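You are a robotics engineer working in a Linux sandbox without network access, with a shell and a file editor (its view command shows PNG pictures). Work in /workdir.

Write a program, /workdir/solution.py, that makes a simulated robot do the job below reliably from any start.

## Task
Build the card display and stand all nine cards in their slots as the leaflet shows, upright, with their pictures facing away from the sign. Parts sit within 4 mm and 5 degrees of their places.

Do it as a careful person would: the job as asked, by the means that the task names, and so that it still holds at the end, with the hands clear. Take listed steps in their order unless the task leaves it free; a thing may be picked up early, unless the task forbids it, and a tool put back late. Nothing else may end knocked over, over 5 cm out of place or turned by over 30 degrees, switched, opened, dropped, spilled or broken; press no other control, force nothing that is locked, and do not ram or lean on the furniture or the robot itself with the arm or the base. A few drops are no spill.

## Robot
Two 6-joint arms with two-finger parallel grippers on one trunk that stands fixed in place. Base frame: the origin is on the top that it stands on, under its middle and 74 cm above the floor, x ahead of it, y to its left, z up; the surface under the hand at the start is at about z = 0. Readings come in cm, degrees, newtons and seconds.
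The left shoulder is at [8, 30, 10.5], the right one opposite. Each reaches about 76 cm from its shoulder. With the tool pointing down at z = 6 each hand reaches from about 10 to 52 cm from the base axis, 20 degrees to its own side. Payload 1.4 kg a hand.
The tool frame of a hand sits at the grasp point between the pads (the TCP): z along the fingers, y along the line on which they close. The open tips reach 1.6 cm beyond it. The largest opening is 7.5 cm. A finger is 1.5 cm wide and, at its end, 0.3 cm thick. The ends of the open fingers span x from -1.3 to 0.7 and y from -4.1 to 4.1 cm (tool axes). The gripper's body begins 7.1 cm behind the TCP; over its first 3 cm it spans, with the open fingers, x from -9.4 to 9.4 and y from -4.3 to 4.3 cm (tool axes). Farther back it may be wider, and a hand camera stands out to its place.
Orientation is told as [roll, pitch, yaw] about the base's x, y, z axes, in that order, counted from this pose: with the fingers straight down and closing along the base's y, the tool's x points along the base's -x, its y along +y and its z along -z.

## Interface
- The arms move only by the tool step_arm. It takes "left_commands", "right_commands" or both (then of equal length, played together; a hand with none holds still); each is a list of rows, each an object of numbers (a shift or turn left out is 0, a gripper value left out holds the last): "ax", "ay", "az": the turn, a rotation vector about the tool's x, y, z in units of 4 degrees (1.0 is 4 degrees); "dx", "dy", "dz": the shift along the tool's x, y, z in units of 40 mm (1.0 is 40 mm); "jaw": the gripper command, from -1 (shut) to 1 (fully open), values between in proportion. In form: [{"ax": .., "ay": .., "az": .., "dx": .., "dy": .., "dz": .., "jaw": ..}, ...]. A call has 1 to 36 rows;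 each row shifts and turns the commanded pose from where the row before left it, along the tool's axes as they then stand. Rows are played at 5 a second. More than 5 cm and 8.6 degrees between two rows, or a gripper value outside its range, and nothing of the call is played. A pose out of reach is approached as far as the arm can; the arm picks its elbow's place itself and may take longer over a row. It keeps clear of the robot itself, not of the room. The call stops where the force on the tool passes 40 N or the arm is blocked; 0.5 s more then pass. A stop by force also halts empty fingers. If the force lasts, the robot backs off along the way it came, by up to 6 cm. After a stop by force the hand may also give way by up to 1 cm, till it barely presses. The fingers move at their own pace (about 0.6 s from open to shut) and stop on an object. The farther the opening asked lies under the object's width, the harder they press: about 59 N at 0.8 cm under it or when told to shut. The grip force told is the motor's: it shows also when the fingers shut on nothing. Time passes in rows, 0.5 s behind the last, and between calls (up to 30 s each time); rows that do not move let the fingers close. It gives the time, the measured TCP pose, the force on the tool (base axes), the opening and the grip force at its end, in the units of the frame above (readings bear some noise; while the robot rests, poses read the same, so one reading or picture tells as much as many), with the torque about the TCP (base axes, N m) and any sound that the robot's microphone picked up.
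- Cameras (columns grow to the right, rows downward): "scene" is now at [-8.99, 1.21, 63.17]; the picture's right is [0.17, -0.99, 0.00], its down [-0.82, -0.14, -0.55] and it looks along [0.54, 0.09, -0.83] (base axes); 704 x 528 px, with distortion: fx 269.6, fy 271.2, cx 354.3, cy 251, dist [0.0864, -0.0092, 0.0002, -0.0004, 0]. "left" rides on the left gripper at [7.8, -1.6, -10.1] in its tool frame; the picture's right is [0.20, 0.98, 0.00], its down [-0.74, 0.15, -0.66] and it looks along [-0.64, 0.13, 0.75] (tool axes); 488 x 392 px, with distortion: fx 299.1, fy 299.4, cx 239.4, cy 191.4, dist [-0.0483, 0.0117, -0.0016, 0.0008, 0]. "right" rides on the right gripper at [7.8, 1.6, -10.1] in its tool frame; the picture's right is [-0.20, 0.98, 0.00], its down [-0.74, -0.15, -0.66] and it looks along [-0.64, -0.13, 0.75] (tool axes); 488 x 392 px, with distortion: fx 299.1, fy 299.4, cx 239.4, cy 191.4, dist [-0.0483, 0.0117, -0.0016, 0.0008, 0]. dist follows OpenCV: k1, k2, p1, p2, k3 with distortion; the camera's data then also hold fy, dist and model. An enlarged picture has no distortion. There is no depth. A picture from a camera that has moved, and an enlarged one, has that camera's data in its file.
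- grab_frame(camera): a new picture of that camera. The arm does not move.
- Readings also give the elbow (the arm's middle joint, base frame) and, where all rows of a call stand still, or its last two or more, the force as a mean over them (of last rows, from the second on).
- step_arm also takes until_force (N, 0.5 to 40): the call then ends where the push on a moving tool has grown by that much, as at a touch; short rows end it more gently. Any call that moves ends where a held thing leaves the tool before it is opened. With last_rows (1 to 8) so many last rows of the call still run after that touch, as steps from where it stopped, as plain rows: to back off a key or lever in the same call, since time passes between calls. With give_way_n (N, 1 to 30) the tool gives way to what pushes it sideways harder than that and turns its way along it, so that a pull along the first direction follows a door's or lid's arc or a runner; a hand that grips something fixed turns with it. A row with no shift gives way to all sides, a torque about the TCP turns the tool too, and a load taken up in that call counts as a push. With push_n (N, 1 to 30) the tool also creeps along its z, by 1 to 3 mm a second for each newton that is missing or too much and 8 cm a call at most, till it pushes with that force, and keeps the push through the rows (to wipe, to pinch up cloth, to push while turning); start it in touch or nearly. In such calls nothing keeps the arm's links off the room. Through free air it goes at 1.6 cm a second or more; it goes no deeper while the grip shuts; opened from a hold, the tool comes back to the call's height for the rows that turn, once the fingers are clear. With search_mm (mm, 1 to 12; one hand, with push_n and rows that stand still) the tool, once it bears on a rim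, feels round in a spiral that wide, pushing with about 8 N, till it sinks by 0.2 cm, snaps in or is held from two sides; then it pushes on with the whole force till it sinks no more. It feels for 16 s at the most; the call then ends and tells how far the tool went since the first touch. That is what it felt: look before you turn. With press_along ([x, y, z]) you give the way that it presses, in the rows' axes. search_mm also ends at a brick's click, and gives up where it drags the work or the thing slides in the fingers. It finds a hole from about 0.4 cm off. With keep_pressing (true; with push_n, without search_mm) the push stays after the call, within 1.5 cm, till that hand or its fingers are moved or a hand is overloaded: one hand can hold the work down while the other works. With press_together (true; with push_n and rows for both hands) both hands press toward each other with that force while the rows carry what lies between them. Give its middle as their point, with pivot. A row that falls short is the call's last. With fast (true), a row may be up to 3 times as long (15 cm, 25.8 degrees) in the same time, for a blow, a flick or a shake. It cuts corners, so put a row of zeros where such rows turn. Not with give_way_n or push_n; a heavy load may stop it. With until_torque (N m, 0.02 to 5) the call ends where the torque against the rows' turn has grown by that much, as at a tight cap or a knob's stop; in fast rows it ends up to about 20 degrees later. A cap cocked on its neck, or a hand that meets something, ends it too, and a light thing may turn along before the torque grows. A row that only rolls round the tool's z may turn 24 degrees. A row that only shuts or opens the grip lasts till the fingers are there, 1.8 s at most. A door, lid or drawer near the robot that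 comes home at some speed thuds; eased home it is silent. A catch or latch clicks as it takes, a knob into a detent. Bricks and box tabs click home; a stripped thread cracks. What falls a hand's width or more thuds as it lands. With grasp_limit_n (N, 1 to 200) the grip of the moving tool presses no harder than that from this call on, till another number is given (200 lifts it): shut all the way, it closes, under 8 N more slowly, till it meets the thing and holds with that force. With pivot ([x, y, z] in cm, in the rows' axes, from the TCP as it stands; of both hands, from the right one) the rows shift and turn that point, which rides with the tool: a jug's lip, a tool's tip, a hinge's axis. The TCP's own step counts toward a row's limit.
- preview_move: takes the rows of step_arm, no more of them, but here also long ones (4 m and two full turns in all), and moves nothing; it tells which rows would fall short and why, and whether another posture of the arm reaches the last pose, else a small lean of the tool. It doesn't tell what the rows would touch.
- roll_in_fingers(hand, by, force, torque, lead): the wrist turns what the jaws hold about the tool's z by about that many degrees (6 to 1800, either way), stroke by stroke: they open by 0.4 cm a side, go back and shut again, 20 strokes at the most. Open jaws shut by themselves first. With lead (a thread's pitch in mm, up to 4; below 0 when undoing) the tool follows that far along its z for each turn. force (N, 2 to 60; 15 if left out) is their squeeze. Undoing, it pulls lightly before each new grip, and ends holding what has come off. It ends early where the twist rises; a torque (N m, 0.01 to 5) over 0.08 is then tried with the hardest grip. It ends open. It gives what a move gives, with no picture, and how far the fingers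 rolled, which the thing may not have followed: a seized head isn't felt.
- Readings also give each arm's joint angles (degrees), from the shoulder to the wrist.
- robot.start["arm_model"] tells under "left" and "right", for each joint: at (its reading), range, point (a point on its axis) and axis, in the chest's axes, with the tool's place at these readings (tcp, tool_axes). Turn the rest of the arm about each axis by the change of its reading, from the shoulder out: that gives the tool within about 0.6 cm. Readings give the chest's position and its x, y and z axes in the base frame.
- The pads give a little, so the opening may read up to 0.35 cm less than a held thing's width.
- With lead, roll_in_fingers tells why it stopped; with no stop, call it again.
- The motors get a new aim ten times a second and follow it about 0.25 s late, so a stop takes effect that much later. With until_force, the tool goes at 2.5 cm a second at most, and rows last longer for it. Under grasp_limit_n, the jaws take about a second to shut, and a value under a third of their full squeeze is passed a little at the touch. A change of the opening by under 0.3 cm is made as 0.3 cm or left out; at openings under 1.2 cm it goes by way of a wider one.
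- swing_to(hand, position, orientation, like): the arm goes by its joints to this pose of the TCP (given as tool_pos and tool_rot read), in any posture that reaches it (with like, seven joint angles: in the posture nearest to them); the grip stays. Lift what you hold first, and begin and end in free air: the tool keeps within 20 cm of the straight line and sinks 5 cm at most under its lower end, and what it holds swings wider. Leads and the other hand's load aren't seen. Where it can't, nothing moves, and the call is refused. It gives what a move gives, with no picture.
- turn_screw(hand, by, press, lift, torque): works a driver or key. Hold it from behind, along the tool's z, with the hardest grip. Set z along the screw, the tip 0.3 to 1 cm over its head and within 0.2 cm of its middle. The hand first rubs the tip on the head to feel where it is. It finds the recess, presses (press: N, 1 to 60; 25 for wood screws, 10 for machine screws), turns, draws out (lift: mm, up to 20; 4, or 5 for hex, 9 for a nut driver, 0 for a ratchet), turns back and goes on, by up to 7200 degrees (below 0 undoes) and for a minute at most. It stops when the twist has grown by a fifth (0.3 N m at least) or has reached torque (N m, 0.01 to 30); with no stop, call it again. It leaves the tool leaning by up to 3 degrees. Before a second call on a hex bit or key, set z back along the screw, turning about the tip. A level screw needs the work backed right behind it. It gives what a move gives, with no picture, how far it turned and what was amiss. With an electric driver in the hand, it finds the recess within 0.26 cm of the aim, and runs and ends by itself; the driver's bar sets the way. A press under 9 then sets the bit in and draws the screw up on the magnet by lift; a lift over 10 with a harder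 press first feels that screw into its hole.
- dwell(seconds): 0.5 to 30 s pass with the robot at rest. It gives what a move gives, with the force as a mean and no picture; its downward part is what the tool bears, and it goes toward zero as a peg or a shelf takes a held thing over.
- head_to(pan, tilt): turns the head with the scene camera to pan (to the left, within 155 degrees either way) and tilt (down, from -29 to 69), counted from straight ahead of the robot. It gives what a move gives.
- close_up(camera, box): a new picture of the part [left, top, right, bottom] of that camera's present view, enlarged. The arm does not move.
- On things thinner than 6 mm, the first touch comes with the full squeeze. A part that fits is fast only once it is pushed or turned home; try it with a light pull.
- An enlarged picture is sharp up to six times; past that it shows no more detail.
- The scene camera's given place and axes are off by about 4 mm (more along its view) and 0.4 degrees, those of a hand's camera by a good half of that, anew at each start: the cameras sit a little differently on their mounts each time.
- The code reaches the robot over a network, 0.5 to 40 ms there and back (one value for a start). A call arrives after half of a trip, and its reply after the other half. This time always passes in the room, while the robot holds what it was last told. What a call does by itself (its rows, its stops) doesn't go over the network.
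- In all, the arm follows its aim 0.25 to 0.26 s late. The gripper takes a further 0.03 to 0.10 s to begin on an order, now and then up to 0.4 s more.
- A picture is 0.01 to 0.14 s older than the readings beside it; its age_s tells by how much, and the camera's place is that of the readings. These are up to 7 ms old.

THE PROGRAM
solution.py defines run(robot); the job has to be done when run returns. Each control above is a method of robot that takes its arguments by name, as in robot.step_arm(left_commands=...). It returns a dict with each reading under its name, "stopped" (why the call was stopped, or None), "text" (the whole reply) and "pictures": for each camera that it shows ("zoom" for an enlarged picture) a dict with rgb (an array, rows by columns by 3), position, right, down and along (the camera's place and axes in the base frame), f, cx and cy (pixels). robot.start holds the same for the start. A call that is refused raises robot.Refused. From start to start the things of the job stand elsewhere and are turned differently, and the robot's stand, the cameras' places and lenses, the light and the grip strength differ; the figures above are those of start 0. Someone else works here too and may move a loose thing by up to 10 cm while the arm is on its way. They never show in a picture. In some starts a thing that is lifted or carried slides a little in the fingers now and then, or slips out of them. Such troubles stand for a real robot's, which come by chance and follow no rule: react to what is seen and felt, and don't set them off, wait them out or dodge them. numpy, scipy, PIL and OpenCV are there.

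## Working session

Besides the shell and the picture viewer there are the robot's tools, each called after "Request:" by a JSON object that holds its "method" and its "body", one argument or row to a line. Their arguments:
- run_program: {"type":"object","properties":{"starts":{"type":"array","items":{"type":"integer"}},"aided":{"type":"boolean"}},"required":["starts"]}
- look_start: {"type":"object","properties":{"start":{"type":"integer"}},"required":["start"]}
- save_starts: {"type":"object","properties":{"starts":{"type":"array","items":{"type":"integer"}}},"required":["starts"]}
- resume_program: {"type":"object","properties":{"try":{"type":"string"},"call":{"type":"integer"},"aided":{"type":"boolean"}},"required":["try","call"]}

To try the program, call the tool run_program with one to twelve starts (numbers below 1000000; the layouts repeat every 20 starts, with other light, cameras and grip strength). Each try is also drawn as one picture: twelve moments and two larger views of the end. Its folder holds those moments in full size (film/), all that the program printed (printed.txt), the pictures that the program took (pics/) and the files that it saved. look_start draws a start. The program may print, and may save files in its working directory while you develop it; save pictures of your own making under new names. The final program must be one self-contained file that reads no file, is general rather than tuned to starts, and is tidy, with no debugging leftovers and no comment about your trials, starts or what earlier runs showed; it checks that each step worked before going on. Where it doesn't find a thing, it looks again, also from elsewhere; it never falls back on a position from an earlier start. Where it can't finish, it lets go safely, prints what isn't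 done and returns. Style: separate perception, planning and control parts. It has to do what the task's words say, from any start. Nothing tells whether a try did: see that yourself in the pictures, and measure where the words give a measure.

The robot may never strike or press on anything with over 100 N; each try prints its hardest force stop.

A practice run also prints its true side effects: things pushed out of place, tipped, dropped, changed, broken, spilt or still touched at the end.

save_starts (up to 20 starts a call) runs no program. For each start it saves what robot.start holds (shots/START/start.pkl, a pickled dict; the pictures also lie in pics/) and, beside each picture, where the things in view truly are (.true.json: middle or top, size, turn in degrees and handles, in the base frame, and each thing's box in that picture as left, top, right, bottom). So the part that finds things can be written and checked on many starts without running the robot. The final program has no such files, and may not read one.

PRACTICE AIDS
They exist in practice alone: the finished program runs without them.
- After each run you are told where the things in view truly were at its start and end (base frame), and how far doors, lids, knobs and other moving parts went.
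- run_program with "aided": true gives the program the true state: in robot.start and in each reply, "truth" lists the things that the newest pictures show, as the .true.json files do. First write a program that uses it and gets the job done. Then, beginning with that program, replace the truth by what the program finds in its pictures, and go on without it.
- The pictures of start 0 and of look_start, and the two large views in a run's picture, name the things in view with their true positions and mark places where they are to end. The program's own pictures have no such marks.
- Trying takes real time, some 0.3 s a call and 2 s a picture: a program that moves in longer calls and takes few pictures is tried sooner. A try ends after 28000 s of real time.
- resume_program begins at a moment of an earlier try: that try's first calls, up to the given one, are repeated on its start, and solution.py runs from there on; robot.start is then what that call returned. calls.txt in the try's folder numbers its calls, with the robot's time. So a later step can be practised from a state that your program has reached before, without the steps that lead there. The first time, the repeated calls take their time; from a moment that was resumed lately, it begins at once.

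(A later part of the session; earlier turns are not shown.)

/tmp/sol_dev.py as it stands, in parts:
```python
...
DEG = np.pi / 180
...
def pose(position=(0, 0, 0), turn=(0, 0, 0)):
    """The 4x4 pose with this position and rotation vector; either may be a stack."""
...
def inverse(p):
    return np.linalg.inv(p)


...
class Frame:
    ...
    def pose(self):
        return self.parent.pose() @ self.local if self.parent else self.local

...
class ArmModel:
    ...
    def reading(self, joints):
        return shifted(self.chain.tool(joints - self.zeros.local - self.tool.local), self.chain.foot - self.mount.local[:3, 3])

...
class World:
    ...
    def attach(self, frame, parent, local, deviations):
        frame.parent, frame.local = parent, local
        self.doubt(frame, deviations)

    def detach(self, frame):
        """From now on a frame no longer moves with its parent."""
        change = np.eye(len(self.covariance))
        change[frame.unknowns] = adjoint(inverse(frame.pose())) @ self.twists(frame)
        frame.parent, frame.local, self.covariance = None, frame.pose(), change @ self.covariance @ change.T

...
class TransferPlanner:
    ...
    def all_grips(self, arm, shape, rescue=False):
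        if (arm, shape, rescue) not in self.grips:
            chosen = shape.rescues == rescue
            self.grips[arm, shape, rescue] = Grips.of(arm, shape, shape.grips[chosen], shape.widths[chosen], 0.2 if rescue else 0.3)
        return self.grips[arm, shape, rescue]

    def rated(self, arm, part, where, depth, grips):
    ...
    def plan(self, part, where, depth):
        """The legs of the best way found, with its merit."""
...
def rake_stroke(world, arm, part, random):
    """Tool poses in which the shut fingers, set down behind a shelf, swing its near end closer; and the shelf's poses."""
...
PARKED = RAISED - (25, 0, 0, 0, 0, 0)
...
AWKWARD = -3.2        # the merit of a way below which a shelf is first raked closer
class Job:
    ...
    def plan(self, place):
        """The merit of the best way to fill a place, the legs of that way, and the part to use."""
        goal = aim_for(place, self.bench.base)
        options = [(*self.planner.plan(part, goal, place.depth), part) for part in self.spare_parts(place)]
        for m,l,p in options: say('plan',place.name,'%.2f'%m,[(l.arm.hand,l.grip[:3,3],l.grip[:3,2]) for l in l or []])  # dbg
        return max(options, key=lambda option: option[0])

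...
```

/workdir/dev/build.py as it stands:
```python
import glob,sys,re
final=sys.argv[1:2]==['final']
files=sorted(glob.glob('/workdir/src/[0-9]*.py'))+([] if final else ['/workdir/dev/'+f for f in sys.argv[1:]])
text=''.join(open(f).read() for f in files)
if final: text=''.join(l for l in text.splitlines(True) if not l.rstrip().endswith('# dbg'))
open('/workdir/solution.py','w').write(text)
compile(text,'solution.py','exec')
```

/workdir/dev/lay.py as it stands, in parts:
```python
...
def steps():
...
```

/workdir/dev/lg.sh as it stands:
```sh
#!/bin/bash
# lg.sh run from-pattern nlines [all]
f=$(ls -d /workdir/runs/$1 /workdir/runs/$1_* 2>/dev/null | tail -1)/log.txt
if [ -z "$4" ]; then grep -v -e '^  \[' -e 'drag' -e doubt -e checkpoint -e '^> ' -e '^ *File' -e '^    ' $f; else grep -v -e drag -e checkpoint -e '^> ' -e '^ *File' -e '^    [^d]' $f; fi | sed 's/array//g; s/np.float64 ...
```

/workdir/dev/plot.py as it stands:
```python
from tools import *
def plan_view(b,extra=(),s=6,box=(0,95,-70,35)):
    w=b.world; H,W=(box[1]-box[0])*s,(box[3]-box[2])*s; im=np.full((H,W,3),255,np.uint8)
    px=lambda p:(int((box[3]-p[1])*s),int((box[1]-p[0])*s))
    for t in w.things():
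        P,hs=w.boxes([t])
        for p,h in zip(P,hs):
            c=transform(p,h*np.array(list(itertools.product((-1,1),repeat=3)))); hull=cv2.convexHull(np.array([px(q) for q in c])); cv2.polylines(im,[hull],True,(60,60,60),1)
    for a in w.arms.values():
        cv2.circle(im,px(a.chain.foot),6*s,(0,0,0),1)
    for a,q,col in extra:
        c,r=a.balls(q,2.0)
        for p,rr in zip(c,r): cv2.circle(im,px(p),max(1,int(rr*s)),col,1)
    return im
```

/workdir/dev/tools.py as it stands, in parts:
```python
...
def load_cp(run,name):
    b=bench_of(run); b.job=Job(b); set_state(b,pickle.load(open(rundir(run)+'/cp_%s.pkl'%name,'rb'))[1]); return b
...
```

```bash
cd /workdir; cat src/60_control*; cat dev/t79.py; cat dev/t78.py; cat dev/x_common.py dev/x_a.py
```

```text
# ======================================================================================
# Control
# ======================================================================================

STIFFNESS = np.array([80, 80, 80, 10, 10, 10]) * DEG           # N m for each degree that a joint is held back
STICTION = np.array([0.3, 0.7, 0.45, 0.5, 0.45, 0.42])         # how far a command leads when a joint breaks away
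JOINT_LAG = np.array([0.155, 0.5, 0.33, 0.22, 0.235, 0.21])    # how far friction holds a moving joint back
JOINT_SCATTER = np.array([0.1, 0.2, 0.15, 0.17, 0.17, 0.17])   # how exactly a joint can be set
JOINT_SETS = np.array(list(itertools.product((0, 1), repeat=6)), bool)
ROW_SHIFT, ROW_TURN, MOST_ROWS = 4.0, 4 * DEG, 36
NO_WRENCH = np.zeros(6)


class Trouble(Exception):
    """A step did not work."""


class Stopped(Trouble):
    """The robot ended a move early."""


class Astray(Trouble):
    """A thing is not where it was thought to be."""

    def __init__(self, thing):
        super().__init__(f"the {thing.name} is not where it should be")
        self.thing = thing


class Sag:
    """Learns how far an arm's joints come to rest from their commands, friction aside."""

    def __init__(self):
        self.samples, self.weights = np.zeros((0, 3, 6)), np.zeros((0, 6))

    def kinship(self, postures):
        squares = np.sum((postures[..., None, :] - self.samples[:, 0]) ** 2, -1)
        return 0.1 * np.exp(-squares / 10000) + 0.01 * np.exp(-squares / 200)

    def note(self, posture, miss, moved):
        self.samples = np.concatenate([self.samples[-150:], [[posture, miss, np.where(moved, 0.2, 3.0) ** 2]]])
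        postures, misses, variances = self.samples.transpose(1, 0, 2)
        kinship = self.kinship(postures)
        self.weights = np.transpose([np.linalg.solve(kinship + np.diag(variance), miss)
                                     for variance, miss in zip(variances.T, misses.T)])

    def at(self, postures):
        return self.kinship(postures) @ self.weights


class Driver:
    """Sends the arms through postures, and keeps the world's model up with the readings."""

    def __init__(self, robot, world):
        self.robot, self.world = robot, world
        self.commands = {arm: arm.read for arm in world.arms.values()}
        self.sags = {arm: Sag() for arm in world.arms.values()}
        self.habits = {arm: np.eye(4) for arm in world.arms.values()}      # what else it takes to arrive, hereabouts

    def call(self, control, **arguments):
        try:
            return getattr(self.robot, control)(**arguments)
        except self.robot.Refused as refusal:
            raise Trouble(f"{control} was refused: {refusal}") from refusal

    def note(self, reply):
        for hand, arm in self.world.arms.items():
            arm.moved_to(read_pose(reply[hand + "_tool_pos"], reply[hand + "_tool_rot"]))
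            arm.opening = max(reply[hand + "_width"], 0.0)
        return reply

    def wait(self, seconds):
        self.note(self.call("dwell", seconds=seconds))

    def picture(self, arm, box=None):
        """A picture, taken when the arm is at rest where it was last read."""
        for _ in range(4):
            if box is None:
                picture = self.call("grab_frame", camera=arm.hand)["pictures"][arm.hand]
            else:
                picture = self.call("close_up", camera=arm.hand, box=box)["pictures"]["zoom"]
            shift, turn = size_of(inverse(arm.read @ arm.given_camera) @ camera_pose(picture))
            if shift < 0.35 and turn < 0.4 * DEG:
                break
            say('!! not at rest',shift,turn/DEG)  # dbg
            self.wait(1.0)
        return picture

    def lead(self, arm, postures, wrench=NO_WRENCH):
        """How far commands have to lead for the tool to bear its load, and to press with this torque and force."""
        wrench, part = np.broadcast_to(wrench, np.shape(postures)), arm.held()
        if part:
            lever = arm.chain.tool(postures)[..., :3, :3] @ transform(part.local, part.shape.middle[None])[0] / 100
            wrench = wrench + part.shape.weight * np.concatenate([np.cross(lever, Z), 0 * lever + Z], -1)
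        torques = np.einsum("...ij,...i->...j", arm.chain.rates(postures), wrench * [1, 1, 1, 0.01, 0.01, 0.01]) / DEG
        return self.sags[arm].at(postures) + torques / STIFFNESS

    def play(self, arm, commands, opening=None, **options):
        """One row for each of these joint commands, or more where a step is too long for a row."""
        chain = arm.chain
        path = [chain.solve(self.commands[arm])]
        for command in np.clip(chain.solve(arm.reading(np.array(commands)) @ self.habits[arm]), chain.low, chain.high):
            shift, turn = size_of(inverse(chain.tool(path[-1])) @ chain.tool(command))
            length = max(shift / 4.6, turn / (8.2 * DEG))
            path += list(line(path[-1], command, 2 if length < 1 else 3 + int(length))[1:])
        for first in range(1, len(path), MOST_ROWS):
            self.send(arm, chain.tool(np.array(path[first:first + MOST_ROWS])), opening, **options)

    def send(self, arm, tools, opening, **options):
        steps = inverse(np.concatenate([[self.commands[arm]], tools[:-1]])) @ tools
        rows = [dict(zip(("dx", "dy", "dz", "ax", "ay", "az"), map(float, row)))
                for row in np.c_[steps[:, :3, 3] / ROW_SHIFT, turn_of(steps) / ROW_TURN]]
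        if opening is not None:
            rows[0]["jaw"] = float(np.clip(2 * opening / OPEN - 1, -1, 1))
        reply = self.note(self.call("step_arm", **{arm.hand + "_commands": rows}, **options))
        fell_short = "out of reach" in reply["text"]
        if fell_short: say('!! fell short',arm.joints)  # dbg
        self.commands[arm] = arm.read if reply["stopped"] or fell_short else tools[-1]
        if reply["stopped"]:
            raise Stopped(f"the {arm.hand} arm was stopped: {reply['stopped']}")

    def anchor(self, arm):
        """In free air: name the pose outright, so that the rows that follow start from a known command."""
        tool = arm.read
        try:
            self.note(self.call("swing_to", hand=arm.hand, position=tool[:3, 3].tolist(),
                                orientation=pose_angles(tool).tolist()))
        except Trouble as trouble:
            say('!! anchor',trouble)  # dbg
            return
        self.commands[arm] = tool

    def set_fingers(self, arm, opening, **options):
        self.send(arm, self.commands[arm][None], opening, **options)

    def glide(self, arm, postures, wrench=NO_WRENCH, opening=None):
        """Through postures that lie close together, one a row, leading each joint by its friction."""
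        postures = np.asarray(postures)
        heading = np.clip(np.diff(np.vstack([arm.joints, postures]), axis=0) / 0.08, -1, 1)
        self.play(arm, postures + self.lead(arm, postures, wrench) + JOINT_LAG * heading, opening)

    def follow(self, arm, way, speed=1.0, opening=None):
        """Through free air along straight joint moves, slowing down at each corner."""
        postures, self.habits[arm] = [arm.joints], np.eye(4)
        for corner in way:
            start = postures[-1]
            tools = arm.chain.tool(line(start, corner, 21))
            shifts, turns = size_of(inverse(tools[:-1]) @ tools[1:])
            pace = max(shifts.max() / 3.0, turns.max() / (5.3 * DEG))
            share = np.linspace(0, 1, 3 + int(20 * pace / speed))[1:, None]
            postures += list(start + (corner - start) * share * share * (3 - 2 * share))
        postures, last_leg = np.array(postures[1:] + 2 * postures[-1:]), postures[-1] - start
        heading = np.clip(np.diff(np.vstack([arm.joints, postures]), axis=0) / 0.08, -1, 1)
        heading[-3:] = np.clip(last_leg, -1, 1)
        self.play(arm, postures + self.lead(arm, postures) + JOINT_LAG * heading, opening)
        miss = postures[-1] - arm.joints
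        shift, turn = size_of(inverse(arm.chain.tool(arm.joints)) @ arm.chain.tool(postures[-1]))
        if shift > 1.8 or turn > 3.5 * DEG:
            say('!! miss',miss,arm.joints,shift,turn/DEG)  # dbg
            raise Stopped(f"the {arm.hand} arm did not arrive")
        self.sags[arm].note(arm.joints, self.sags[arm].at(arm.joints) + np.clip(miss, -0.7, 0.7), np.abs(last_leg) > 2.0)
        self.make_up_for(arm, miss, 0.0)

    def make_up_for(self, arm, miss, share):
        """Add a miss to the commands from now on, but only this share of what friction may account for."""
        by_friction = np.clip(miss, -0.6, 0.6)
        here, there = arm.chain.tool(arm.joints + np.outer((0, 1), share * by_friction + 0.8 * (miss - by_friction)))
        self.habits[arm] = self.habits[arm] @ inverse(here) @ there

    def drag(self, arm, tools, middle):
        """Pull something over the table through these tool poses, pressing ever harder while its middle lags."""
        wrench = np.array([0, 0, 0, 0, 0, 1.0])
        for goal in tools:
            for _ in range(5):
                self.glide(arm, [arm.solve(goal)], wrench)
                tool, rates = arm.tool.pose(), arm.chain.rates(arm.joints)[2:5]
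                lag = np.r_[turn_of(goal @ inverse(tool))[2], (goal - tool)[:2, 3]]
                wrench[2:5] += 0.7 * np.linalg.solve(rates / STIFFNESS @ rates.T * (1, 0.01, 0.01) / DEG, lag)
                wrench[2:5] /= max(1.0, abs(wrench[2]) / 1.8, np.linalg.norm(wrench[3:5]) / 16)
                off = np.linalg.norm(((goal - tool) @ middle)[:2, 3]) + 12 * abs(lag[0])
                say('   drag',flat_row(tool@middle)/[1,1,DEG],flat_row(goal@middle)/[1,1,DEG],wrench[2:5],'z %.2f'%(tool-goal)[2,3],arm.opening)  # dbg
                if off < 1.0:
                    break
            if off > 3.0 or arm.opening < 0.5:
                return

    def settle(self, arm, tool, frame, tolerances, tries=10):
        """Nudge the joints until a frame that rides with the tool is as near its goal as the tolerances ask."""
        goal = arm.solve(tool)
        to_frame = adjoint(inverse(shifted(frame, -tool[:3, 3])))
        rates = to_frame @ arm.chain.rates(goal) / tolerances[:, None]
        for _ in range(tries):
            miss = rates @ (goal - arm.joints)
            if miss @ miss < 1:
                return True
            steps = [np.linalg.solve((rates * chosen).T @ (rates * chosen) + np.eye(6), (rates * chosen).T @ miss)
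                     for chosen in JOINT_SETS[1:]]
            costs = [np.sum((miss - rates @ step) ** 2) + 0.5 * np.sum((rates * chosen * JOINT_SCATTER) ** 2)
                     for step, chosen in zip(steps, JOINT_SETS[1:])]
            step, chosen = steps[np.argmin(costs)], JOINT_SETS[1 + np.argmin(costs)]
            target = arm.joints + step
            rest = target + self.lead(arm, target)
            self.play(arm, [rest + 1.3 * STICTION * np.sign(step) * chosen, rest, rest])
            self.make_up_for(arm, target - arm.joints, 0.3)
        return False
from tools import *
seen={}
for f in sorted(glob.glob('/workdir/runs/0[34]*/cp_set_base*')):
    run=f.split('/')[-2]; seen[int(run.split('start')[1])%20]=(run,f[:-4].split('cp_')[1])
for k in sorted(seen):
    try: b=load_cp(*seen[k])
    except Exception as e: print(k,seen[k],'fail'); continue
    r=inverse(b.leaflet.local)@b.shelves[0].pose()@pose(-13.5*X),inverse(b.leaflet.local)@b.shelves[0].pose()@pose(13.5*X)
    print(k,seen[k][0],*[(flat_row(t.local)/[1,1,DEG]).round(0) for t in (b.base,b.green_tray,b.leaflet)],min((x[:2,3].round(1) for x in r),key=lambda p:abs(p[1])),b.right.zeros.local.round(1)[3:])
from plot import *
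ims=[]
for run in ('046_start47','046_start48'):
    cp=sorted(glob.glob(rundir(run)+'/cp_fill*'),key=os.path.getmtime)[1][:-4].split('cp_')[1]
    b=load_cp(run,cp); j=b.job
    for p in b.shelves+[b.sign]:
        if p.parent is b.green_tray: b.world.detach(p)
    pl=j.steps[1][0]; m,legs,part=j.plan(pl); print(run,cp,'leaflet',flat_row(b.leaflet.local)/[1,1,DEG])
    g=j.planner.all_grips(b.right,part.shape); st=j.planner.rated(b.right,part,part.pose(),0,g); en=j.planner.rated(b.right,part,aim_for(pl,b.base),pl.depth,g)
    for nm,r in (('start',st),('end',en)):
        k=np.argsort(-r.merits)[:np.isfinite(r.merits).sum()]; print(nm,len(k),[(r.merits[i].round(1),r.poses[i,0,3],r.poses[i,2,3],r.poses[i,0,2].round(2)) for i in k[:9]])
    t=j.hands.station(part,legs[0],part.pose(),0).tools[0]; q=b.right.solve(t); print(q,binding(b.world,b.right,q,5.6,[part]))
    ims.append(plan_view(b,[(b.right,q,(0,0,255))]))
grid(ims)


import pickle, time, os, sys
np.set_printoptions(precision=2, suppress=True, linewidth=220)
_log=open('log.txt','w',buffering=1) if os.path.basename(os.path.dirname(os.getcwd()))=='runs' else sys.stdout
def say(*a): print(*a,file=_log)
def overlay(world,view,things=None,s=1.5):
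    im=cv2.resize(np.clip(view.rgb[:,:,::-1],0,255).astype(np.uint8),None,fx=s,fy=s,interpolation=cv2.INTER_CUBIC)
    things=things or world.things()
    if not things: return im
    sm=Samples(world,view,things,4.0)
    if len(sm.rows)==0: return im
    off,st=sm.candidates(2.0);f=(st*(np.abs(off)<1)).max(1)
    for p,k,w in zip(sm.pixels,f,sm.weight):
        cv2.circle(im,tuple(np.rint(((p+.5)*s-.5)*8).astype(int)),6,(0,255,0) if k>.4 else (0,255,255) if k>.2 else (255,0,255) if w>.4 else (255,160,0),-1,cv2.LINE_AA,3)
    return im
def state_of(b):
    w=b.world
    return dict(frames=[(f.name,w.frames.index(f.parent) if f.parent else None,f.local.copy(),f.known) for f in w.frames],cov=w.covariance.copy(),depths=[f.depth for f in w.frames],widths=[f.width for f in w.frames],homes=[list(f.homes) for f in w.frames],places=[w.frames.index(p.part) if p.part else None for p in b.job.places] if hasattr(b,'job') else [],sags={h:(b.driver.sags[a].samples,b.driver.sags[a].weights) for h,a in w.arms.items()},
                arms={h:(a.read.copy(),a.opening,a.balance.copy(),b.driver.commands[a].copy(),a.given_camera) for h,a in w.arms.items()})
def set_state(b,s):
    w=b.world
    for f,(n,p,l,k) in zip(w.frames,s['frames']): f.name,f.parent,f.local,f.known=n,(None if p is None else w.frames[p]),l,k
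    w.covariance=s['cov'].copy()
    for f,d in zip(w.frames,s.get('depths',[])): f.depth=d
    for f,d in zip(w.frames,s.get('widths',[])): f.width=d
    for f,d in zip(w.frames,s.get('homes',[])): f.homes=d
    if hasattr(b,'job'):
        for p,k in zip(b.job.places,s.get('places',[])): p.part=None if k is None else w.frames[k]
    for h,v in s.get('sags',{}).items(): g=b.driver.sags[w.arms[h]]; g.samples,g.weights=v
    for h,a in w.arms.items(): a.read,a.opening,a.balance,b.driver.commands[a],a.given_camera=s['arms'][h]
class Counted:
    def __init__(s,robot): s._r,s.n,s.start,s.Refused=robot,0,robot.start,robot.Refused
    def __getattr__(s,name):
        def call(**k):
            r=getattr(s._r,name)(**k); s.n+=1; return r
        return call
_look=Bench.look
def look(self,arm,*a,**k):
    os.makedirs('looks',exist_ok=True)
    pic=self.driver.picture; keep={}
    def picture(*a,**k):
        p=pic(*a,**k); keep['p']=p; keep['s']=state_of(self); return p
    self.driver.picture=picture
    r=_look(self,arm,*a,**k); self.driver.picture=pic
    n=self.driver.robot.n
    p=dict(keep['p']); p['rgb']=cv2.imencode('.png',p['rgb'])[1]
    s1=state_of(self); s1['cov']=None; keep['s']['cov']=keep['s']['cov'].astype(np.float32)
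    pickle.dump((arm.hand,keep['s'],s1,p),open('looks/%03d.pkl'%n,'wb'))
    say('  [%d] look'%n,arm.hand,'z%.1f'%(r[0].focal[0]/arm.lens.focal[0]),' '.join('%s %d/%.2f%s'%(g.name,f.total,f.overall,'' if f.good else 'X') for g,f in r[1].items() if f.total>5))
    return r
Bench.look=look
def checkpoint(b,name):
    b.driver.set_fingers(b.right,None)
    pickle.dump((b.driver.robot.n,state_of(b)),open('cp_%s.pkl'%name,'wb')); say('checkpoint',name,b.driver.robot.n)
def begin(robot,resume=None):
    robot=Counted(robot)
    if resume:
        run,name=resume
        robot.start=pickle.load(open(f'/workdir/runs/{run}/start.pkl','rb'))
    pickle.dump(robot.start,open('start.pkl','wb'))
    b=Bench(robot); b.job=Job(b)
    if resume:
        robot.n,s=pickle.load(open(f'/workdir/runs/{run}/cp_{name}.pkl','rb')); set_state(b,s)
    return b
def report(b):
    say([(g.name,g.local[:2,3],round(yaw_of(g.local)/DEG,1)) for g in b.fixtures])
    for a in b.world.arms.values(): say(a.hand,a.zeros.local,a.mount.local[:3,3]-a.chain.foot,turn_of(a.mount.local)/DEG,(inverse(a.given_camera)@a.camera.local)[:3,3],np.sqrt(np.diag(b.world.covariance))[a.camera.unknowns][3:])
def off_of(h,part,place):
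    o=inverse(aim_for(place,h.bench.base))@part.pose(); return o[:3,3],np.round(turn_of(o)/DEG,1)
def which(robot,pattern):
    """(run, checkpoint) whose saved readings match robot.start."""
    import glob
    q=np.r_[robot.start['right_tool_pos'],robot.start['left_tool_pos']]; best=(1e9,None)
    for f in glob.glob('/workdir/runs/%s/cp_*.pkl'%pattern):
        run=f.split('/')[-2]; s=pickle.load(open(f,'rb'))[1]
        if s['arms']['left'][0].shape!=(4,4): continue
        e=np.abs(q-np.concatenate([s['arms'][h][0][:3,3] for h in ('right','left')])).max()-1e-5*int(run[:3])
        best=min(best,(e,(run,os.path.basename(f)[3:-4])))
    say('resume',best); return best[1]
def _after(cls,name):
    f=getattr(cls,name)
    def g(self,*a,**k):
        say('>',name,'t=%.0f'%time.process_time()); r=f(self,*a,**k); b=self.bench
        if isinstance(b.driver.robot,Counted): checkpoint(b,'%s%d'%(name,b.driver.robot.n+1))
        return r
    setattr(cls,name,g)
for _c,_n in ((Hands,'take'),(Hands,'hand_over'),(Job,'fill'),(Job,'mend'),(Job,'set_base'),(Job,'get_to_know')): _after(_c,_n)
_play=Driver.play; PLAYS=[]
def play(self,arm,commands,*a,**k):
    q0,c0=arm.joints.copy(),self.commands[arm].copy()
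    try: return _play(self,arm,commands,*a,**k)
    finally:
        if isinstance(self.robot,Counted):
            h=arm.held(); f=sys._getframe(1)
            pickle.dump(dict(n=self.robot.n,hand=arm.hand,by=f.f_code.co_name+'<'+f.f_back.f_code.co_name,q0=q0,c0=c0,q=arm.joints.copy(),c=np.array(commands)[-8:],held=h and h.name,sag=self.sags[arm].at(arm.joints),lead=self.lead(arm,arm.joints),force=LAST.get(arm.hand+'_contact_force'),torque=LAST.get(arm.hand+'_torque'),ja=LAST.get(arm.hand+'_joint angles'),text=LAST.get('text')),open('plays.pkl','ab'))
Driver.play=play
_note=Driver.note; LAST={}
def note(self,reply): LAST.update({k:v for k,v in reply.items() if k!='pictures'}); return _note(self,reply)
Driver.note=note


def run(robot):
    import traceback
    b=begin(robot,which(robot,'[0-9]*') if robot.start['clock']>0 else None); j=b.job
    try: j.do()
    except Exception: say(traceback.format_exc()); print(traceback.format_exc()[-300:])
    j.finish()
    u=j.undone(); say('cpu',time.process_time(),'undone',u); print('undone',len(u),u[:1])
```

```bash
cd /workdir/dev; python3 build.py x_common.py x_a.py; cat tools.py plot.py | head -120; python3 t79.py
```

```text
import sys,json,glob,pickle,os,time
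_src=''.join(open(f).read() for f in sorted(glob.glob('/workdir/src/[0-9]*.py'))+['/workdir/dev/x_common.py'])
open('/tmp/sol_dev.py','w').write(_src); sys.path.insert(0,'/tmp')
from sol_dev import *
import sol_dev
def load(f):
    c=json.load(open(f.replace('.png','.json')))
    c={k:(np.array(v) if isinstance(v,list) else v) for k,v in c.items()}
    c['rgb']=cv2.imread(f)[:,:,::-1].copy(); return c
def grid(ims,out='/workdir/view/a.png',cols=2):
    h=max(i.shape[0] for i in ims);w=max(i.shape[1] for i in ims);cols=min(cols,len(ims));rows=(len(ims)+cols-1)//cols
    S=np.zeros((rows*h,cols*w,3),np.uint8)
    for k,i in enumerate(ims):
        r,c=divmod(k,cols);S[r*h:r*h+i.shape[0],c*w:c*w+i.shape[1]]=i
    cv2.imwrite(out,S)
def rundir(r): return sorted(glob.glob(f'/workdir/runs/{r}')+glob.glob(f'/workdir/runs/{r}_*'))[-1]
class Dummy:
    Refused=Exception
    def __init__(s,start): s.start=start
def bench_of(run): return Bench(Dummy(pickle.load(open(rundir(run)+'/start.pkl','rb'))))
def load_look(run,n,after=True,b=None):
    b=b or bench_of(run)
    hand,s0,s1,p=pickle.load(open(rundir(run)+'/looks/%03d.pkl'%n,'rb'))
    s0['cov']=s0['cov'].astype(float); s1['cov']=s0['cov']; set_state(b,s1 if after else s0)
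    p['rgb']=cv2.imdecode(p['rgb'],1); a=b.world.arms[hand]
    return b,a,View(b.world,a,p)
def looks_of(run): return sorted(int(os.path.basename(f)[:-4]) for f in glob.glob(rundir(run)+'/looks/*.pkl'))
def raw(v,s=1): return cv2.resize(np.clip(v.rgb[:,:,::-1],0,255).astype(np.uint8),None,fx=s,fy=s,interpolation=cv2.INTER_CUBIC)
def rectify(v,frame,xr,yr,s=30,step=1):
    xs=np.arange(xr[0]*s,xr[1]*s)/s;ys=np.arange(yr[1]*s,yr[0]*s,-1)/s
    P=np.stack(np.broadcast_arrays(xs[None],ys[:,None],0),-1).reshape(-1,3)
    px=v.project(transform(inverse(v.camera.pose())@frame,P)).reshape(len(ys),len(xs),2)
    im=np.clip(v.colours(px)[:,:,::-1],0,255).astype(np.uint8).copy();im[~v.inside(px,0)]=0
    for x in np.arange(np.ceil(xr[0]/step)*step,xr[1],step):
        u=int(round((x-xr[0])*s));cv2.putText(im,'%g'%x,(u-5,10),0,.33,(255,255,0),1)
        for y in np.arange(np.ceil(yr[0]/step)*step,yr[1],step):
            w=int(round((yr[1]-y)*s));cv2.circle(im,(u,w),1,(255,0,0),-1);cv2.putText(im,'%g'%y,(0,w+4),0,.33,(255,255,0),1)
    return im
def load_cp(run,name):
    b=bench_of(run); b.job=Job(b); set_state(b,pickle.load(open(rundir(run)+'/cp_%s.pkl'%name,'rb'))[1]); return b
def binding(w,arm,q,opening,ignore=()):
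    c,r=arm.balls(q[None],opening); c=c[0]; out=[]
    for t in w.things():
        if t in ignore or t.parent is arm.tool: continue
        d=box_distances(c,*w.boxes([t]))-r; out.append((round(d.min(),2),t.name,int(d.argmin())))
    R=Room(w,arm); d=np.linalg.norm(c[6:,None]-R.rounds[:,:3],axis=-1)-r[6:,None]-R.rounds[:,3]; out.append((round(d.min(),2),'round',np.unravel_index(d.argmin(),d.shape)))
    return sorted(out,key=lambda o:o[0])[:4]
def plays(run):
    out=[]; f=open(rundir(run)+'/plays.pkl','rb')
    while True:
        try: out.append(pickle.load(f))
        except EOFError: return out
from tools import *
def plan_view(b,extra=(),s=6,box=(0,95,-70,35)):
    w=b.world; H,W=(box[1]-box[0])*s,(box[3]-box[2])*s; im=np.full((H,W,3),255,np.uint8)
    px=lambda p:(int((box[3]-p[1])*s),int((box[1]-p[0])*s))
    for t in w.things():
        P,hs=w.boxes([t])
        for p,h in zip(P,hs):
            c=transform(p,h*np.array(list(itertools.product((-1,1),repeat=3)))); hull=cv2.convexHull(np.array([px(q) for q in c])); cv2.polylines(im,[hull],True,(60,60,60),1)
    for a in w.arms.values():
        cv2.circle(im,px(a.chain.foot),6*s,(0,0,0),1)
    for a,q,col in extra:
        c,r=a.balls(q,2.0)
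        for p,rr in zip(c,r): cv2.circle(im,px(p),max(1,int(rr*s)),col,1)
    return im
0 045_start40 [ 41. -15.  52.] [  71.  -33. -127.] [ 48. -46. 129.] [ -1.4 -11.7] [ 0.4 -0.4  1.7]
1 041_start21 [ 40. -15.  54.] [  70.  -30. -138.] [ 56. -48. 129.] [10.2 -8.1] [3.4 1.4 1. ]
2 041_start22 [ 41. -16.  53.] [  70.  -31. -140.] [ 40. -40. 145.] [ -9.2 -12.5] [ 1.1  0.8 -1.6]
3 045_start43 [ 40. -16.  52.] [  69.  -32. -131.] [ 50. -46. 144.] [ 1.6 -9.9] [-1.   3.4 -0.4]
4 045_start44 [ 41. -16.  50.] [  71.  -31. -138.] [ 51. -50. 140.] [  6.2 -14.6] [ 5.7 -0.4  4. ]
5 045_start45 [ 41. -16.  51.] [  68.  -32. -138.] [ 45. -44. 142.] [ -1.3 -11.9] [-1.3  0.8 -1.1]
6 045_start46 [ 41. -16.  53.] [  70.  -33. -142.] [ 54. -50. 141.] [  7.3 -11.2] [-3.3  1.5  2.7]
7 046_start47 [ 40. -12.  59.] [  70.  -34. -136.] [ 50. -42. 133.] [-1.6 -6.4] [ 0.   0.8 -0. ]
8 046_start48 [ 40. -11.  61.] [  68.  -33. -135.] [ 50. -44. 126.] [ 3.8 -6.5] [-3.1  0.9 -1.6]
9 045_start49 [ 41. -16.  53.] [  70.  -32. -143.] [ 48. -45. 135.] [  1.7 -12.2] [ 4.3 -1.1  4.6]
10 045_start50 [ 41. -15.  53.] [  69.  -32. -142.] [ 50. -50. 126.] [  9.1 -11.7] [ 1.8 -0.8  1.5]
11 046_start51 [ 41. -16.  53.] [  70.  -31. -132.] [ 48. -51. 125.] [  7.5 -14.7] [ 2.5 -2.1 -1.1]
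12 046_start52 [ 40. -14.  54.] [  71.  -32. -136.] [ 53. -49. 122.] [ 8.7 -9.5] [ 3.  -0.1  1.5]
13 046_start53 [ 41. -14.  57.] [  70.  -32. -140.] [ 54. -47. 133.] [ 7.4 -9.1] [ 4.1  0.6 -1. ]
14 041_start34 [ 40. -16.  53.] [  70.  -30. -135.] [ 55. -49. 139.] [  9.3 -10.7] [-0.5 -0.9 -2.3]
15 046_start55 [ 41. -16.  53.] [  70.  -33. -137.] [ 52. -47. 137.] [ 3.4 -8.8] [-3.   1.  -0.5]
16 046_start56 [ 40. -13.  59.] [  69.  -32. -133.] [ 55. -44. 137.] [ 4.4 -5.4] [-0.   0.9  0.3]
17 041_start37 [ 40. -16.  54.] [  68.  -32. -135.] [ 61. -54. 135.] [17.  -6.8] [-0.5  1.1  0.7]
18 041_start38 [ 41. -16.  52.] [  70.  -34. -135.] [ 53. -52. 130.] [  8.2 -10.8] [ 0.8 -0.5  2.6]
19 041_start19 [ 41. -14.  56.] [  69.  -33. -135.] [ 50. -50. 120.] [ 8.8 -9.7] [3.7 1.1 0.6]
```

```bash
cd /workdir/dev; python3 t78.py; cd ..; dev/lg.sh 046_start47 'plan|TROUBLE|rake|Trouble' 30; dev/lg.sh 046_start48 'plan|TROUBLE|rake|Trouble' 30
```

```text
plan front shelf -7.01 [('right', array([-12.5 ,   0.  ,   2.25]), array([ 0.67,  0.  , -0.74])), ('left', array([-3.5,  0. ,  0.8]), array([-0.1 ,  0.  ,  0.99])), ('right', array([0. , 0. , 1.5]), array([ 0.21,  0.  , -0.98]))]
046_start47 fill203 leaflet [ 49.88 -41.64 132.96]
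start 1 [(np.float64(-3.2), np.float64(-12.5), np.float64(2.25), np.float64(0.67))]
end 175 [(np.float64(-0.6), np.float64(0.0), np.float64(1.5), np.float64(-0.21)), (np.float64(-0.6), np.float64(0.0), np.float64(1.5), np.float64(0.21)), (np.float64(-0.6), np.float64(0.0), np.float64(1.5), np.float64(0.1)), (np.float64(-0.6), np.float64(0.0), np.float64(1.5), np.float64(-0.1)), (np.float64(-0.6), np.float64(-3.5), np.float64(1.5), np.float64(0.1)), (np.float64(-0.6), np.float64(-3.5), np.float64(1.5), np.float64(-0.21)), (np.float64(-0.6), np.float64(-3.5), np.float64(1.5), np.float64(0.21)), (np.float64(-0.6), np.float64(0.0), np.float64(1.5), np.float64(-0.41)), (np.float64(-0.6), np.float64(0.0), np.float64(1.5), np.float64(0.41))]
[-15.13  35.14  86.68  28.51  58.23 -53.35] [(np.float64(0.19), 'leaflet', 42), (np.float64(0.29), 'green tray', 48), (np.float64(0.93), 'sign', 69), (np.float64(1.46), 'shelf', 50)]
plan front shelf -6.67 [('right', array([-12.5 ,   0.  ,   2.25]), array([ 0.67,  0.  , -0.74])), ('left', array([-3.5,  0. ,  0.8]), array([-0.1 ,  0.  ,  0.99])), ('right', array([0. , 0. , 1.5]), array([ 0.21,  0.  , -0.98]))]
046_start48 fill211 leaflet [ 50.4  -44.39 125.54]
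start 5 [(np.float64(-2.8), np.float64(-12.5), np.float64(2.25), np.float64(0.67)), (np.float64(-3.0), np.float64(-12.5), np.float64(1.95), np.float64(0.67)), (np.float64(-3.0), np.float64(-7.0), np.float64(2.25), np.float64(0.67)), (np.float64(-3.2), np.float64(-7.0), np.float64(1.95), np.float64(0.67)), (np.float64(-3.8), np.float64(-12.5), np.float64(2.25), np.float64(0.21))]
end 155 [(np.float64(-0.6), np.float64(0.0), np.float64(1.5), np.float64(-0.21)), (np.float64(-0.6), np.float64(0.0), np.float64(1.5), np.float64(0.21)), (np.float64(-0.6), np.float64(-3.5), np.float64(1.5), np.float64(0.21)), (np.float64(-0.6), np.float64(0.0), np.float64(1.5), np.float64(0.41)), (np.float64(-0.6), np.float64(0.0), np.float64(1.5), np.float64(-0.41)), (np.float64(-0.6), np.float64(0.0), np.float64(1.5), np.float64(-0.31)), (np.float64(-0.6), np.float64(0.0), np.float64(1.5), np.float64(0.31)), (np.float64(-0.7), np.float64(-3.5), np.float64(1.5), np.float64(0.1)), (np.float64(-0.7), np.float64(0.0), np.float64(1.95), np.float64(0.41))]
[-16.28  35.78  85.05  36.16  54.12 -53.83] [(np.float64(0.1), 'leaflet', 42), (np.float64(0.67), 'green tray', 48), (np.float64(1.23), 'shelf', 54), (np.float64(1.37), 'sign', 63)]
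plan right side -2.72 [('left', ([0. , 3.5, 8.3]), ([0. , -0.31, -0.95]))]
plan right side -3.67 [('left', ([0. , -1. , 5.3]), ([-0. , 0.59, -0.81])), ('right', ([0. , 3.5, 8.3]), ([0. , -0.59, -0.81]))]
 approach left side way 9 moved [-0. -0.01 -0. ] match 0.61
 closed 0.82 of 0.9
 in hand side 0.82 [-0.03 -0.01 0.03] [0.17 -0.51 -0.01]
 in hand side 0.81 [0.02 -0.01 0.01] [-0.08 0. -0. ]
 lined up right side 0 True aim [0. 0.] [0.06 0. 1.92] [0.2 -0.3 0.2]
 sink 0.0 [0. -0.03 1.49] [0.1 -0.1 0.2] [1.48 1.51]
 sink 0.0 [-0.02 -0.05 0.97] [0.2 -0.1 0.2] [0.95 1. ]
 sink 0.0 [0.02 -0.01 0.39] [0.3 -0.1 0.2] [0.36 0.42]
 sink 0.0 [0.02 -0.11 0.08] [-0.1 -0. 0.2] [0.09 0.06]
 sink 0.0 [0.03 -0.11 0.11] [-0.3 -0. 0.2] [0.15 0.07]
 sink 4.0 [-0.04 -0.04 0.04] [-0.3 -0.1 0.1] [0.08 0. ]
 in hand side 0.81 [0.07 -0. 0.02] [-0.02 -0.2 0.02]
 seen [0.02 0.05 -0. ] [-0.2 -0.1 0. ] [0.02 -0.02]
 let go [0.06 0.03 0.03] [-0.2 -0. 0.1]
plan left side -2.39 [('left', ([0. , -1. , 5.3]), ([-0. , 0.41, -0.91])), ('right', ([0. , 5.5, 8.3]), ([0. , -0.95, -0.31]))]
 approach left side way 14 moved [0.01 0.02 0. ] match 0.86
 closed 0.82 of 0.9
 in hand side 0.97 [0.08 -0.01 -0.08] [-0.23 0.47 -0.14]
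 in hand side 0.97 [0. -0. 0.01] [-0.01 0.28 0.02]
 approach right side way 20 moved [-0.02 0. -0.02] match 0.82
 closed 0.82 of 0.9
 in hand side 0.87 [0.2 -0.02 0.09] [0.2 -2.72 -0.13]
 in hand side 0.86 [0.21 -0. -0.04] [-0.03 2.3 0.08]
 lined up left side 0 False aim [0. 0.] [-0.26 0.04 1.89] [0.3 0.6 -0.1]
 sink 0.0 [-0.09 -0.01 1.38] [0.2 0.7 -0.1] [1.35 1.4 ]
 sink 0.0 [-0.03 -0.04 0.93] [-0. 1. 0.1] [0.93 0.93]
 sink 0.0 [-0.08 -0.12 0.74] [-0.5 1.5 0.3] [0.79 0.68]
 sink 0.0 [-0.05 -0.13 0.4 ] [-0.7 1.7 0.5] [0.48 0.32]
plan right side -2.24 [('left', ([0. , -1. , 5.3]), ([0. , -0.41, -0.91]))]
plan right side -3.30 [('left', ([0. , -1. , 5.3]), ([-0. , 0.67, -0.74])), ('right', ([0. , 5.5, 8.3]), ([0. , -0.67, -0.74]))]
 approach left side way 17 moved [-0.01 -0.03 0. ] match 0.67
 closed 0.81 of 0.9
 in hand side 0.90 [-0.14 0.01 -0.13] [-0.39 -0.86 0.07]
 in hand side 0.90 [0.03 0. 0.02] [0.04 -0.03 0.02]
 tracked side 0.68 0.38 -> 0.77 0.55 [0.02 -0.01 0.03]
 lined up right side 0 False aim [0. 0.] [-0.04 -0.1 2.17] [0.5 -0.5 0.3]
 sink 0.0 [0.03 -0.09 1.35] [0.8 -0.7 0.2] [1.26 1.44]
 sink 0.0 [0.04 -0.07 0.38] [1. -0.8 0.3] [0.26 0.5 ]
 sink 0.0 [-0.03 -0.1 0.27] [0.6 -0.8 0.2] [0.2 0.34]
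 sink 4.0 [-0.05 -0.05 0.08] [0.5 -0.7 0.2] [0.02 0.13]
 in hand side 0.87 [-0.05 -0.01 0.02] [0.06 -0.01 -0.13]
 seen [-0.03 0.06 0.03] [0.8 -0.6 0.2] [-0.06 0.12]
 let go [-0.03 0.03 0.04] [0.7 -0.6 0.2]
plan left side -2.28 [('left', ([0. , -1. , 5.3]), ([-0. , 0.5 , -0.87])), ('right', ([0. , 5.5, 8.3]), ([0. , -0.91, -0.41]))]
 approach left side way 15 moved [-0.01 0.04 -0.01] match 0.77
 closed 0.81 of 0.9
 in hand side 0.92 [0.06 -0.01 -0.16] [-0.36 0.66 0.02]
 in hand side 0.95 [0.03 0. -0.04] [0.06 0.27 -0. ]
 approach right side way 20 moved [0.12 -0. 0.03] match 0.56
 closed 0.82 of 0.9
 in hand side 0.92 [-0.25 -0.01 -0.14] [-0.19 -1.34 0.02]
 in hand side 0.82 [-0.32 0. -0.06] [0.01 1.92 0.13]
 lined up left side 0 True aim [0. 0.] [0. 0.05 1.8 ] [0.1 -0.5 0.2]
 sink 0.0 [0.02 0.08 1.41] [0.2 -0.3 0. ] [1.39 1.43]
 sink 0.0 [-0.03 0.04 1.32] [-0.1 -0.2 0.1] [1.33 1.3 ]
 sink 4.0 [-0.03 0.3 0.86] [0.4 -0.3 -0. ] [0.81 0.9 ]
 sink 0.0 [0.04 0.29 0.5 ] [0.1 -0.5 -0.1] [0.49 0.51]
 sink 0.0 [-0.03 0.2 0.25] [-0.3 -0.4 -0.3] [0.28 0.21]
```

View /workdir/view/a.png

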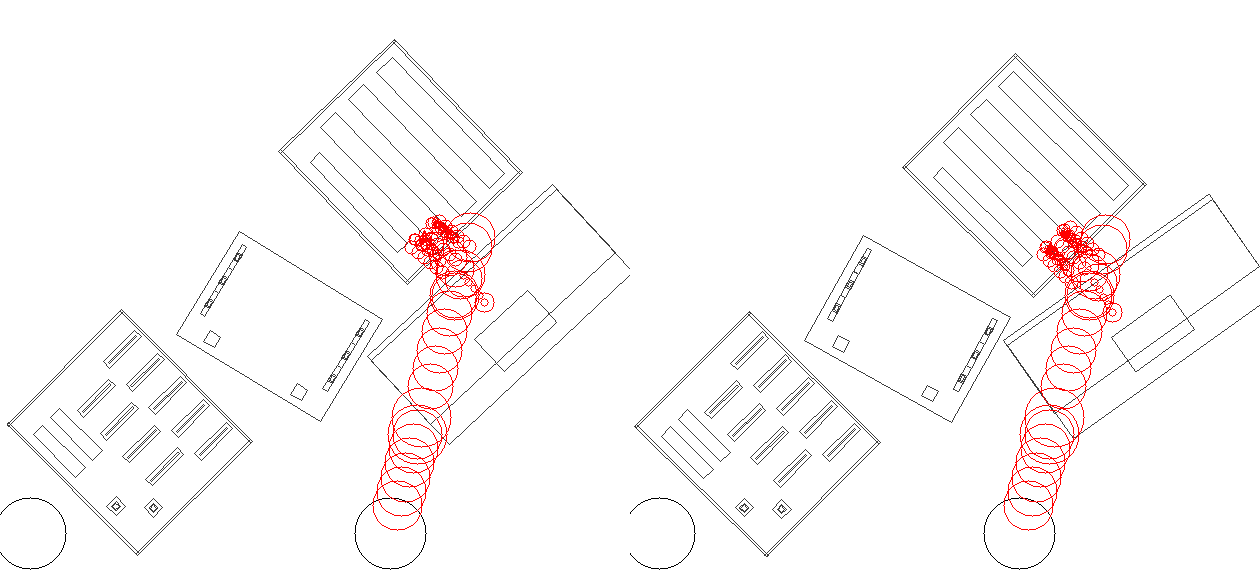

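```bash
cd /workdir/dev; cat > t80.py <<'E'
from tools import *
import sol_dev
sol_dev.say=lambda *a:None
def cps():
    seen={}
    for f in sorted(glob.glob('/workdir/runs/0[34]*/cp_set_base*')):
        run=f.split('/')[-2]; seen[int(run.split('start')[1])%20]=(run,f[:-4].split('cp_')[1])
    return seen
def seat(b,pl,part):
    b.world.attach(part,b.base,pl.local.copy(),np.zeros(6)); pl.part=part; part.depth=pl.depth
def prep(k):
    b=load_cp(*cps()[k]); j=b.job
    for p in b.shelves+[b.sign]: b.world.detach(p)
    for pl,p in zip(j.steps[0],b.sides): seat(b,pl,p)
    for a in (b.left,b.right): a.read=a.reading(PARKED); a.opening=5
    return b,j
def starts(b,part):
    j=b.job; g=j.planner.all_grips(b.right,part.shape); st=j.planner.rated(b.right,part,part.pose(),0,g)
    return np.isfinite(st.merits).sum(), st.merits.max()
def story(b,j):
    out=[]
    for part,pl in zip(b.shelves,[s[0] for s in j.steps[1:4]]):
        n,m=starts(b,part); s='%d/%.1f'%(n,m)
        if m<-2.4:
            way,lies=rake_stroke(b.world,b.right,part,b.random)
            if way is not None:
                part.local=lies[-1]; n,m=starts(b,part); s+=' r%d>%d/%.1f'%(len(lies),n,m)
            else: s+=' r-'
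        out.append(s); seat(b,pl,part)
    return ' | '.join(out)
if __name__=='__main__':
  for k in map(int,sys.argv[1:]):
    for nm,d in (('none',None),('leaf y3.5',pose((0,3.5,0))),('leaf x-3.5',pose((-3.5,0,0))),('leaf rot-12',pose((0,8,0),-12*DEG*Z)@pose((0,-8,0))),('leaf rot+12',pose((0,8,0),12*DEG*Z)@pose((0,-8,0))),('tray x+3.5',pose((3.5,0,0))),('tray y-3.5',pose((0,-3.5,0))),('tray r+12',pose(turn=12*DEG*Z)),('tray r-12',pose(turn=-12*DEG*Z))):
        b,j=prep(k)
        if nm.startswith('leaf'): b.leaflet.local=b.leaflet.local@d
        if nm.startswith('tray'):
            M=b.green_tray.local@d@inverse(b.green_tray.local)
            for t in [b.green_tray,b.sign]+b.shelves: t.local=M@t.local
        t0=time.time(); print(k,nm.ljust(12),story(b,j),'%.0fs'%(time.time()-t0),flush=True)
E
(python3 t80.py 7 > /tmp/o7 2>&1 &  python3 t80.py 8 > /tmp/o8 2>&1; wait); cat /tmp/o7 /tmp/o8
```

```text
7 none         1/-3.2 r- | 0/-inf r22>12/-2.4 | 0/-inf r- 3s
7 leaf y3.5    31/-1.6 | 0/-inf r22>37/-1.4 | 0/-inf r31>18/-1.9 3s
7 leaf x-3.5   23/-1.5 | 0/-inf r22>31/-1.3 | 0/-inf r31>18/-2.1 3s
7 leaf rot-12  2/-2.9 r- | 0/-inf r22>5/-3.1 | 0/-inf r- 3s
7 leaf rot+12  23/-1.5 | 0/-inf r22>32/-1.2 | 0/-inf r31>22/-1.5 4s
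7 tray x+3.5   3/-2.8 r- | 0/-inf r22>11/-2.8 | 0/-inf r- 3s
7 tray y-3.5   39/-1.6 | 0/-inf r22>39/-1.4 | 0/-inf r- 3s
7 tray r+12    0/-inf r- | 0/-inf r- | 0/-inf r- 2s
7 tray r-12    26/-1.9 | 0/-inf r22>33/-1.5 | 0/-inf r- 3s
8 none         5/-2.9 r- | 0/-inf r22>24/-1.7 | 0/-inf r- 4s
8 leaf y3.5    43/-1.5 | 0/-inf r22>43/-1.4 | 0/-inf r31>21/-1.9 3s
8 leaf x-3.5   33/-1.5 | 0/-inf r22>38/-1.2 | 0/-inf r31>19/-1.6 4s
8 leaf rot-12  10/-2.9 r- | 1/-3.2 r22>9/-2.5 | 0/-inf r31>6/-2.9 3s
8 leaf rot+12  39/-1.5 | 5/-3.1 r22>39/-1.2 | 0/-inf r31>25/-1.4 5s
8 tray x+3.5   10/-2.7 r- | 0/-inf r22>17/-1.9 | 0/-inf r31>3/-2.9 4s
8 tray y-3.5   58/-1.5 | 2/-3.4 r22>47/-1.2 | 0/-inf r31>22/-1.7 4s
8 tray r+12    2/-3.7 r- | 0/-inf r22>7/-2.6 | 0/-inf r- 3s
8 tray r-12    40/-1.6 | 1/-3.1 r22>39/-1.4 | 0/-inf r31>17/-1.6 2s
```

```bash
cd /workdir/dev; cat > t81.py <<'E'
from t80 import *
def story(b,j):
    out=[]
    for part,pl in zip(b.shelves,[s[0] for s in j.steps[1:4]]):
        n,m=starts(b,part); M,legs,_=j.plan(pl); s='%d/%.1f P%.1f/%d'%(n,m,M,len(legs or []))
        if M<AWKWARD:
            way,lies=rake_stroke(b.world,b.right,part,b.random)
            if way is not None:
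                part.local=lies[-1]; n,m=starts(b,part); M,legs,_=j.plan(pl); s=' r%d>%d/%.1f P%.1f/%d'%(len(lies),n,m,M,len(legs or []))
            else: s+=' r-'
        out.append(s.ljust(21)); seat(b,pl,part)
    return '|'.join(out)
for k in map(int,sys.argv[1:]):
    row=[]
    for nm,d in (('none',np.eye(4)),('push',pose((-11,8,0),9*DEG*Z)@pose((11,-8,0)))):
        b,j=prep(k); b.leaflet.local=b.leaflet.local@d
        row.append(story(b,j))
    print('%2d'%k,' || '.join(row),flush=True)
E
(python3 t81.py 0 1 2 3 4 5 6 7 8 9 > /tmp/o7 2>&1 &  python3 t81.py 10 11 12 13 14 15 16 17 18 19 > /tmp/o8 2>&1; wait); cat /tmp/o7 /tmp/o8; grep -n "leaflet" ../src/40_perception.py
```

```text
 0 6/-2.9 P-4.9/1 r-    | r22>27/-1.7 P-2.3/1 |0/-inf P-inf/0 r-     || 56/-1.7 P-2.6/1      | r22>27/-1.4 P-2.0/1 | r31>12/-1.7 P-2.2/1 
 1 34/-1.5 P-1.8/1      | r22>35/-1.3 P-1.6/1 | r31>23/-1.4 P-1.8/1  || 40/-1.5 P-1.8/1      |16/-1.7 P-2.8/1      | r31>23/-1.4 P-1.8/1 
 2 44/-1.7 P-2.1/1      | r22>40/-1.5 P-2.0/1 | r31>21/-2.0 P-2.9/1  || 44/-1.4 P-1.8/1      |20/-1.6 P-2.3/1      | r31>24/-1.4 P-1.8/1 
 3 49/-1.5 P-1.8/1      | r22>38/-1.3 P-1.6/1 | r31>23/-1.4 P-1.8/1  || 54/-1.5 P-1.8/1      | r22>38/-1.3 P-1.6/1 | r31>23/-1.4 P-1.8/1 
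 4 37/-1.4 P-1.8/1      | r22>35/-1.2 P-1.6/1 | r31>23/-1.4 P-1.8/1  || 37/-1.4 P-1.8/1      | r22>35/-1.2 P-1.6/1 | r31>23/-1.4 P-1.8/1 
 5 49/-1.4 P-1.8/1      |21/-1.6 P-2.2/1      | r31>27/-1.4 P-1.8/1  || 50/-1.4 P-1.8/1      |23/-1.6 P-2.2/1      | r31>27/-1.4 P-1.8/1 
 6 39/-1.5 P-1.9/1      | r22>32/-1.3 P-1.7/1 | r31>19/-1.5 P-1.9/1  || 41/-1.5 P-1.9/1      | r22>32/-1.3 P-1.7/1 | r31>19/-1.5 P-1.9/1 
 7 1/-3.2 P-7.0/3 r-    | r22>12/-2.4 P-3.4/1 |0/-inf P-inf/0 r-     || 30/-1.5 P-1.8/1      | r22>36/-1.2 P-1.6/1 | r31>23/-1.4 P-1.8/1 
 8 5/-2.9 P-6.7/3 r-    | r22>24/-1.7 P-2.5/1 |0/-inf P-inf/0 r-     || 40/-1.5 P-1.9/1      | r22>41/-1.2 P-1.6/1 | r31>26/-1.4 P-1.8/1 
 9 42/-1.4 P-1.9/1      |20/-1.8 P-2.4/1      | r31>24/-1.4 P-1.8/1  || 43/-1.4 P-1.8/1      |21/-1.6 P-2.2/1      | r31>24/-1.4 P-1.8/1 
Traceback (most recent call last):
  File "/workdir/dev/t81.py", line 15, in <module>
    for nm,d in (('none',np.eye(4)),('push',pose((-11,8,0),9*DEG*Z)@pose((11,-8,0)))):
                         ^^
NameError: name 'np' is not defined
760:                 spread(0.7 if thing.name == "leaflet" else 0.03, 3.5, 1.2, 0.03))
769:    if fit and fit.total > 45 and fit.merit > (22 if thing.shape.weight else 12 if thing.name == "leaflet" else 45):
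```

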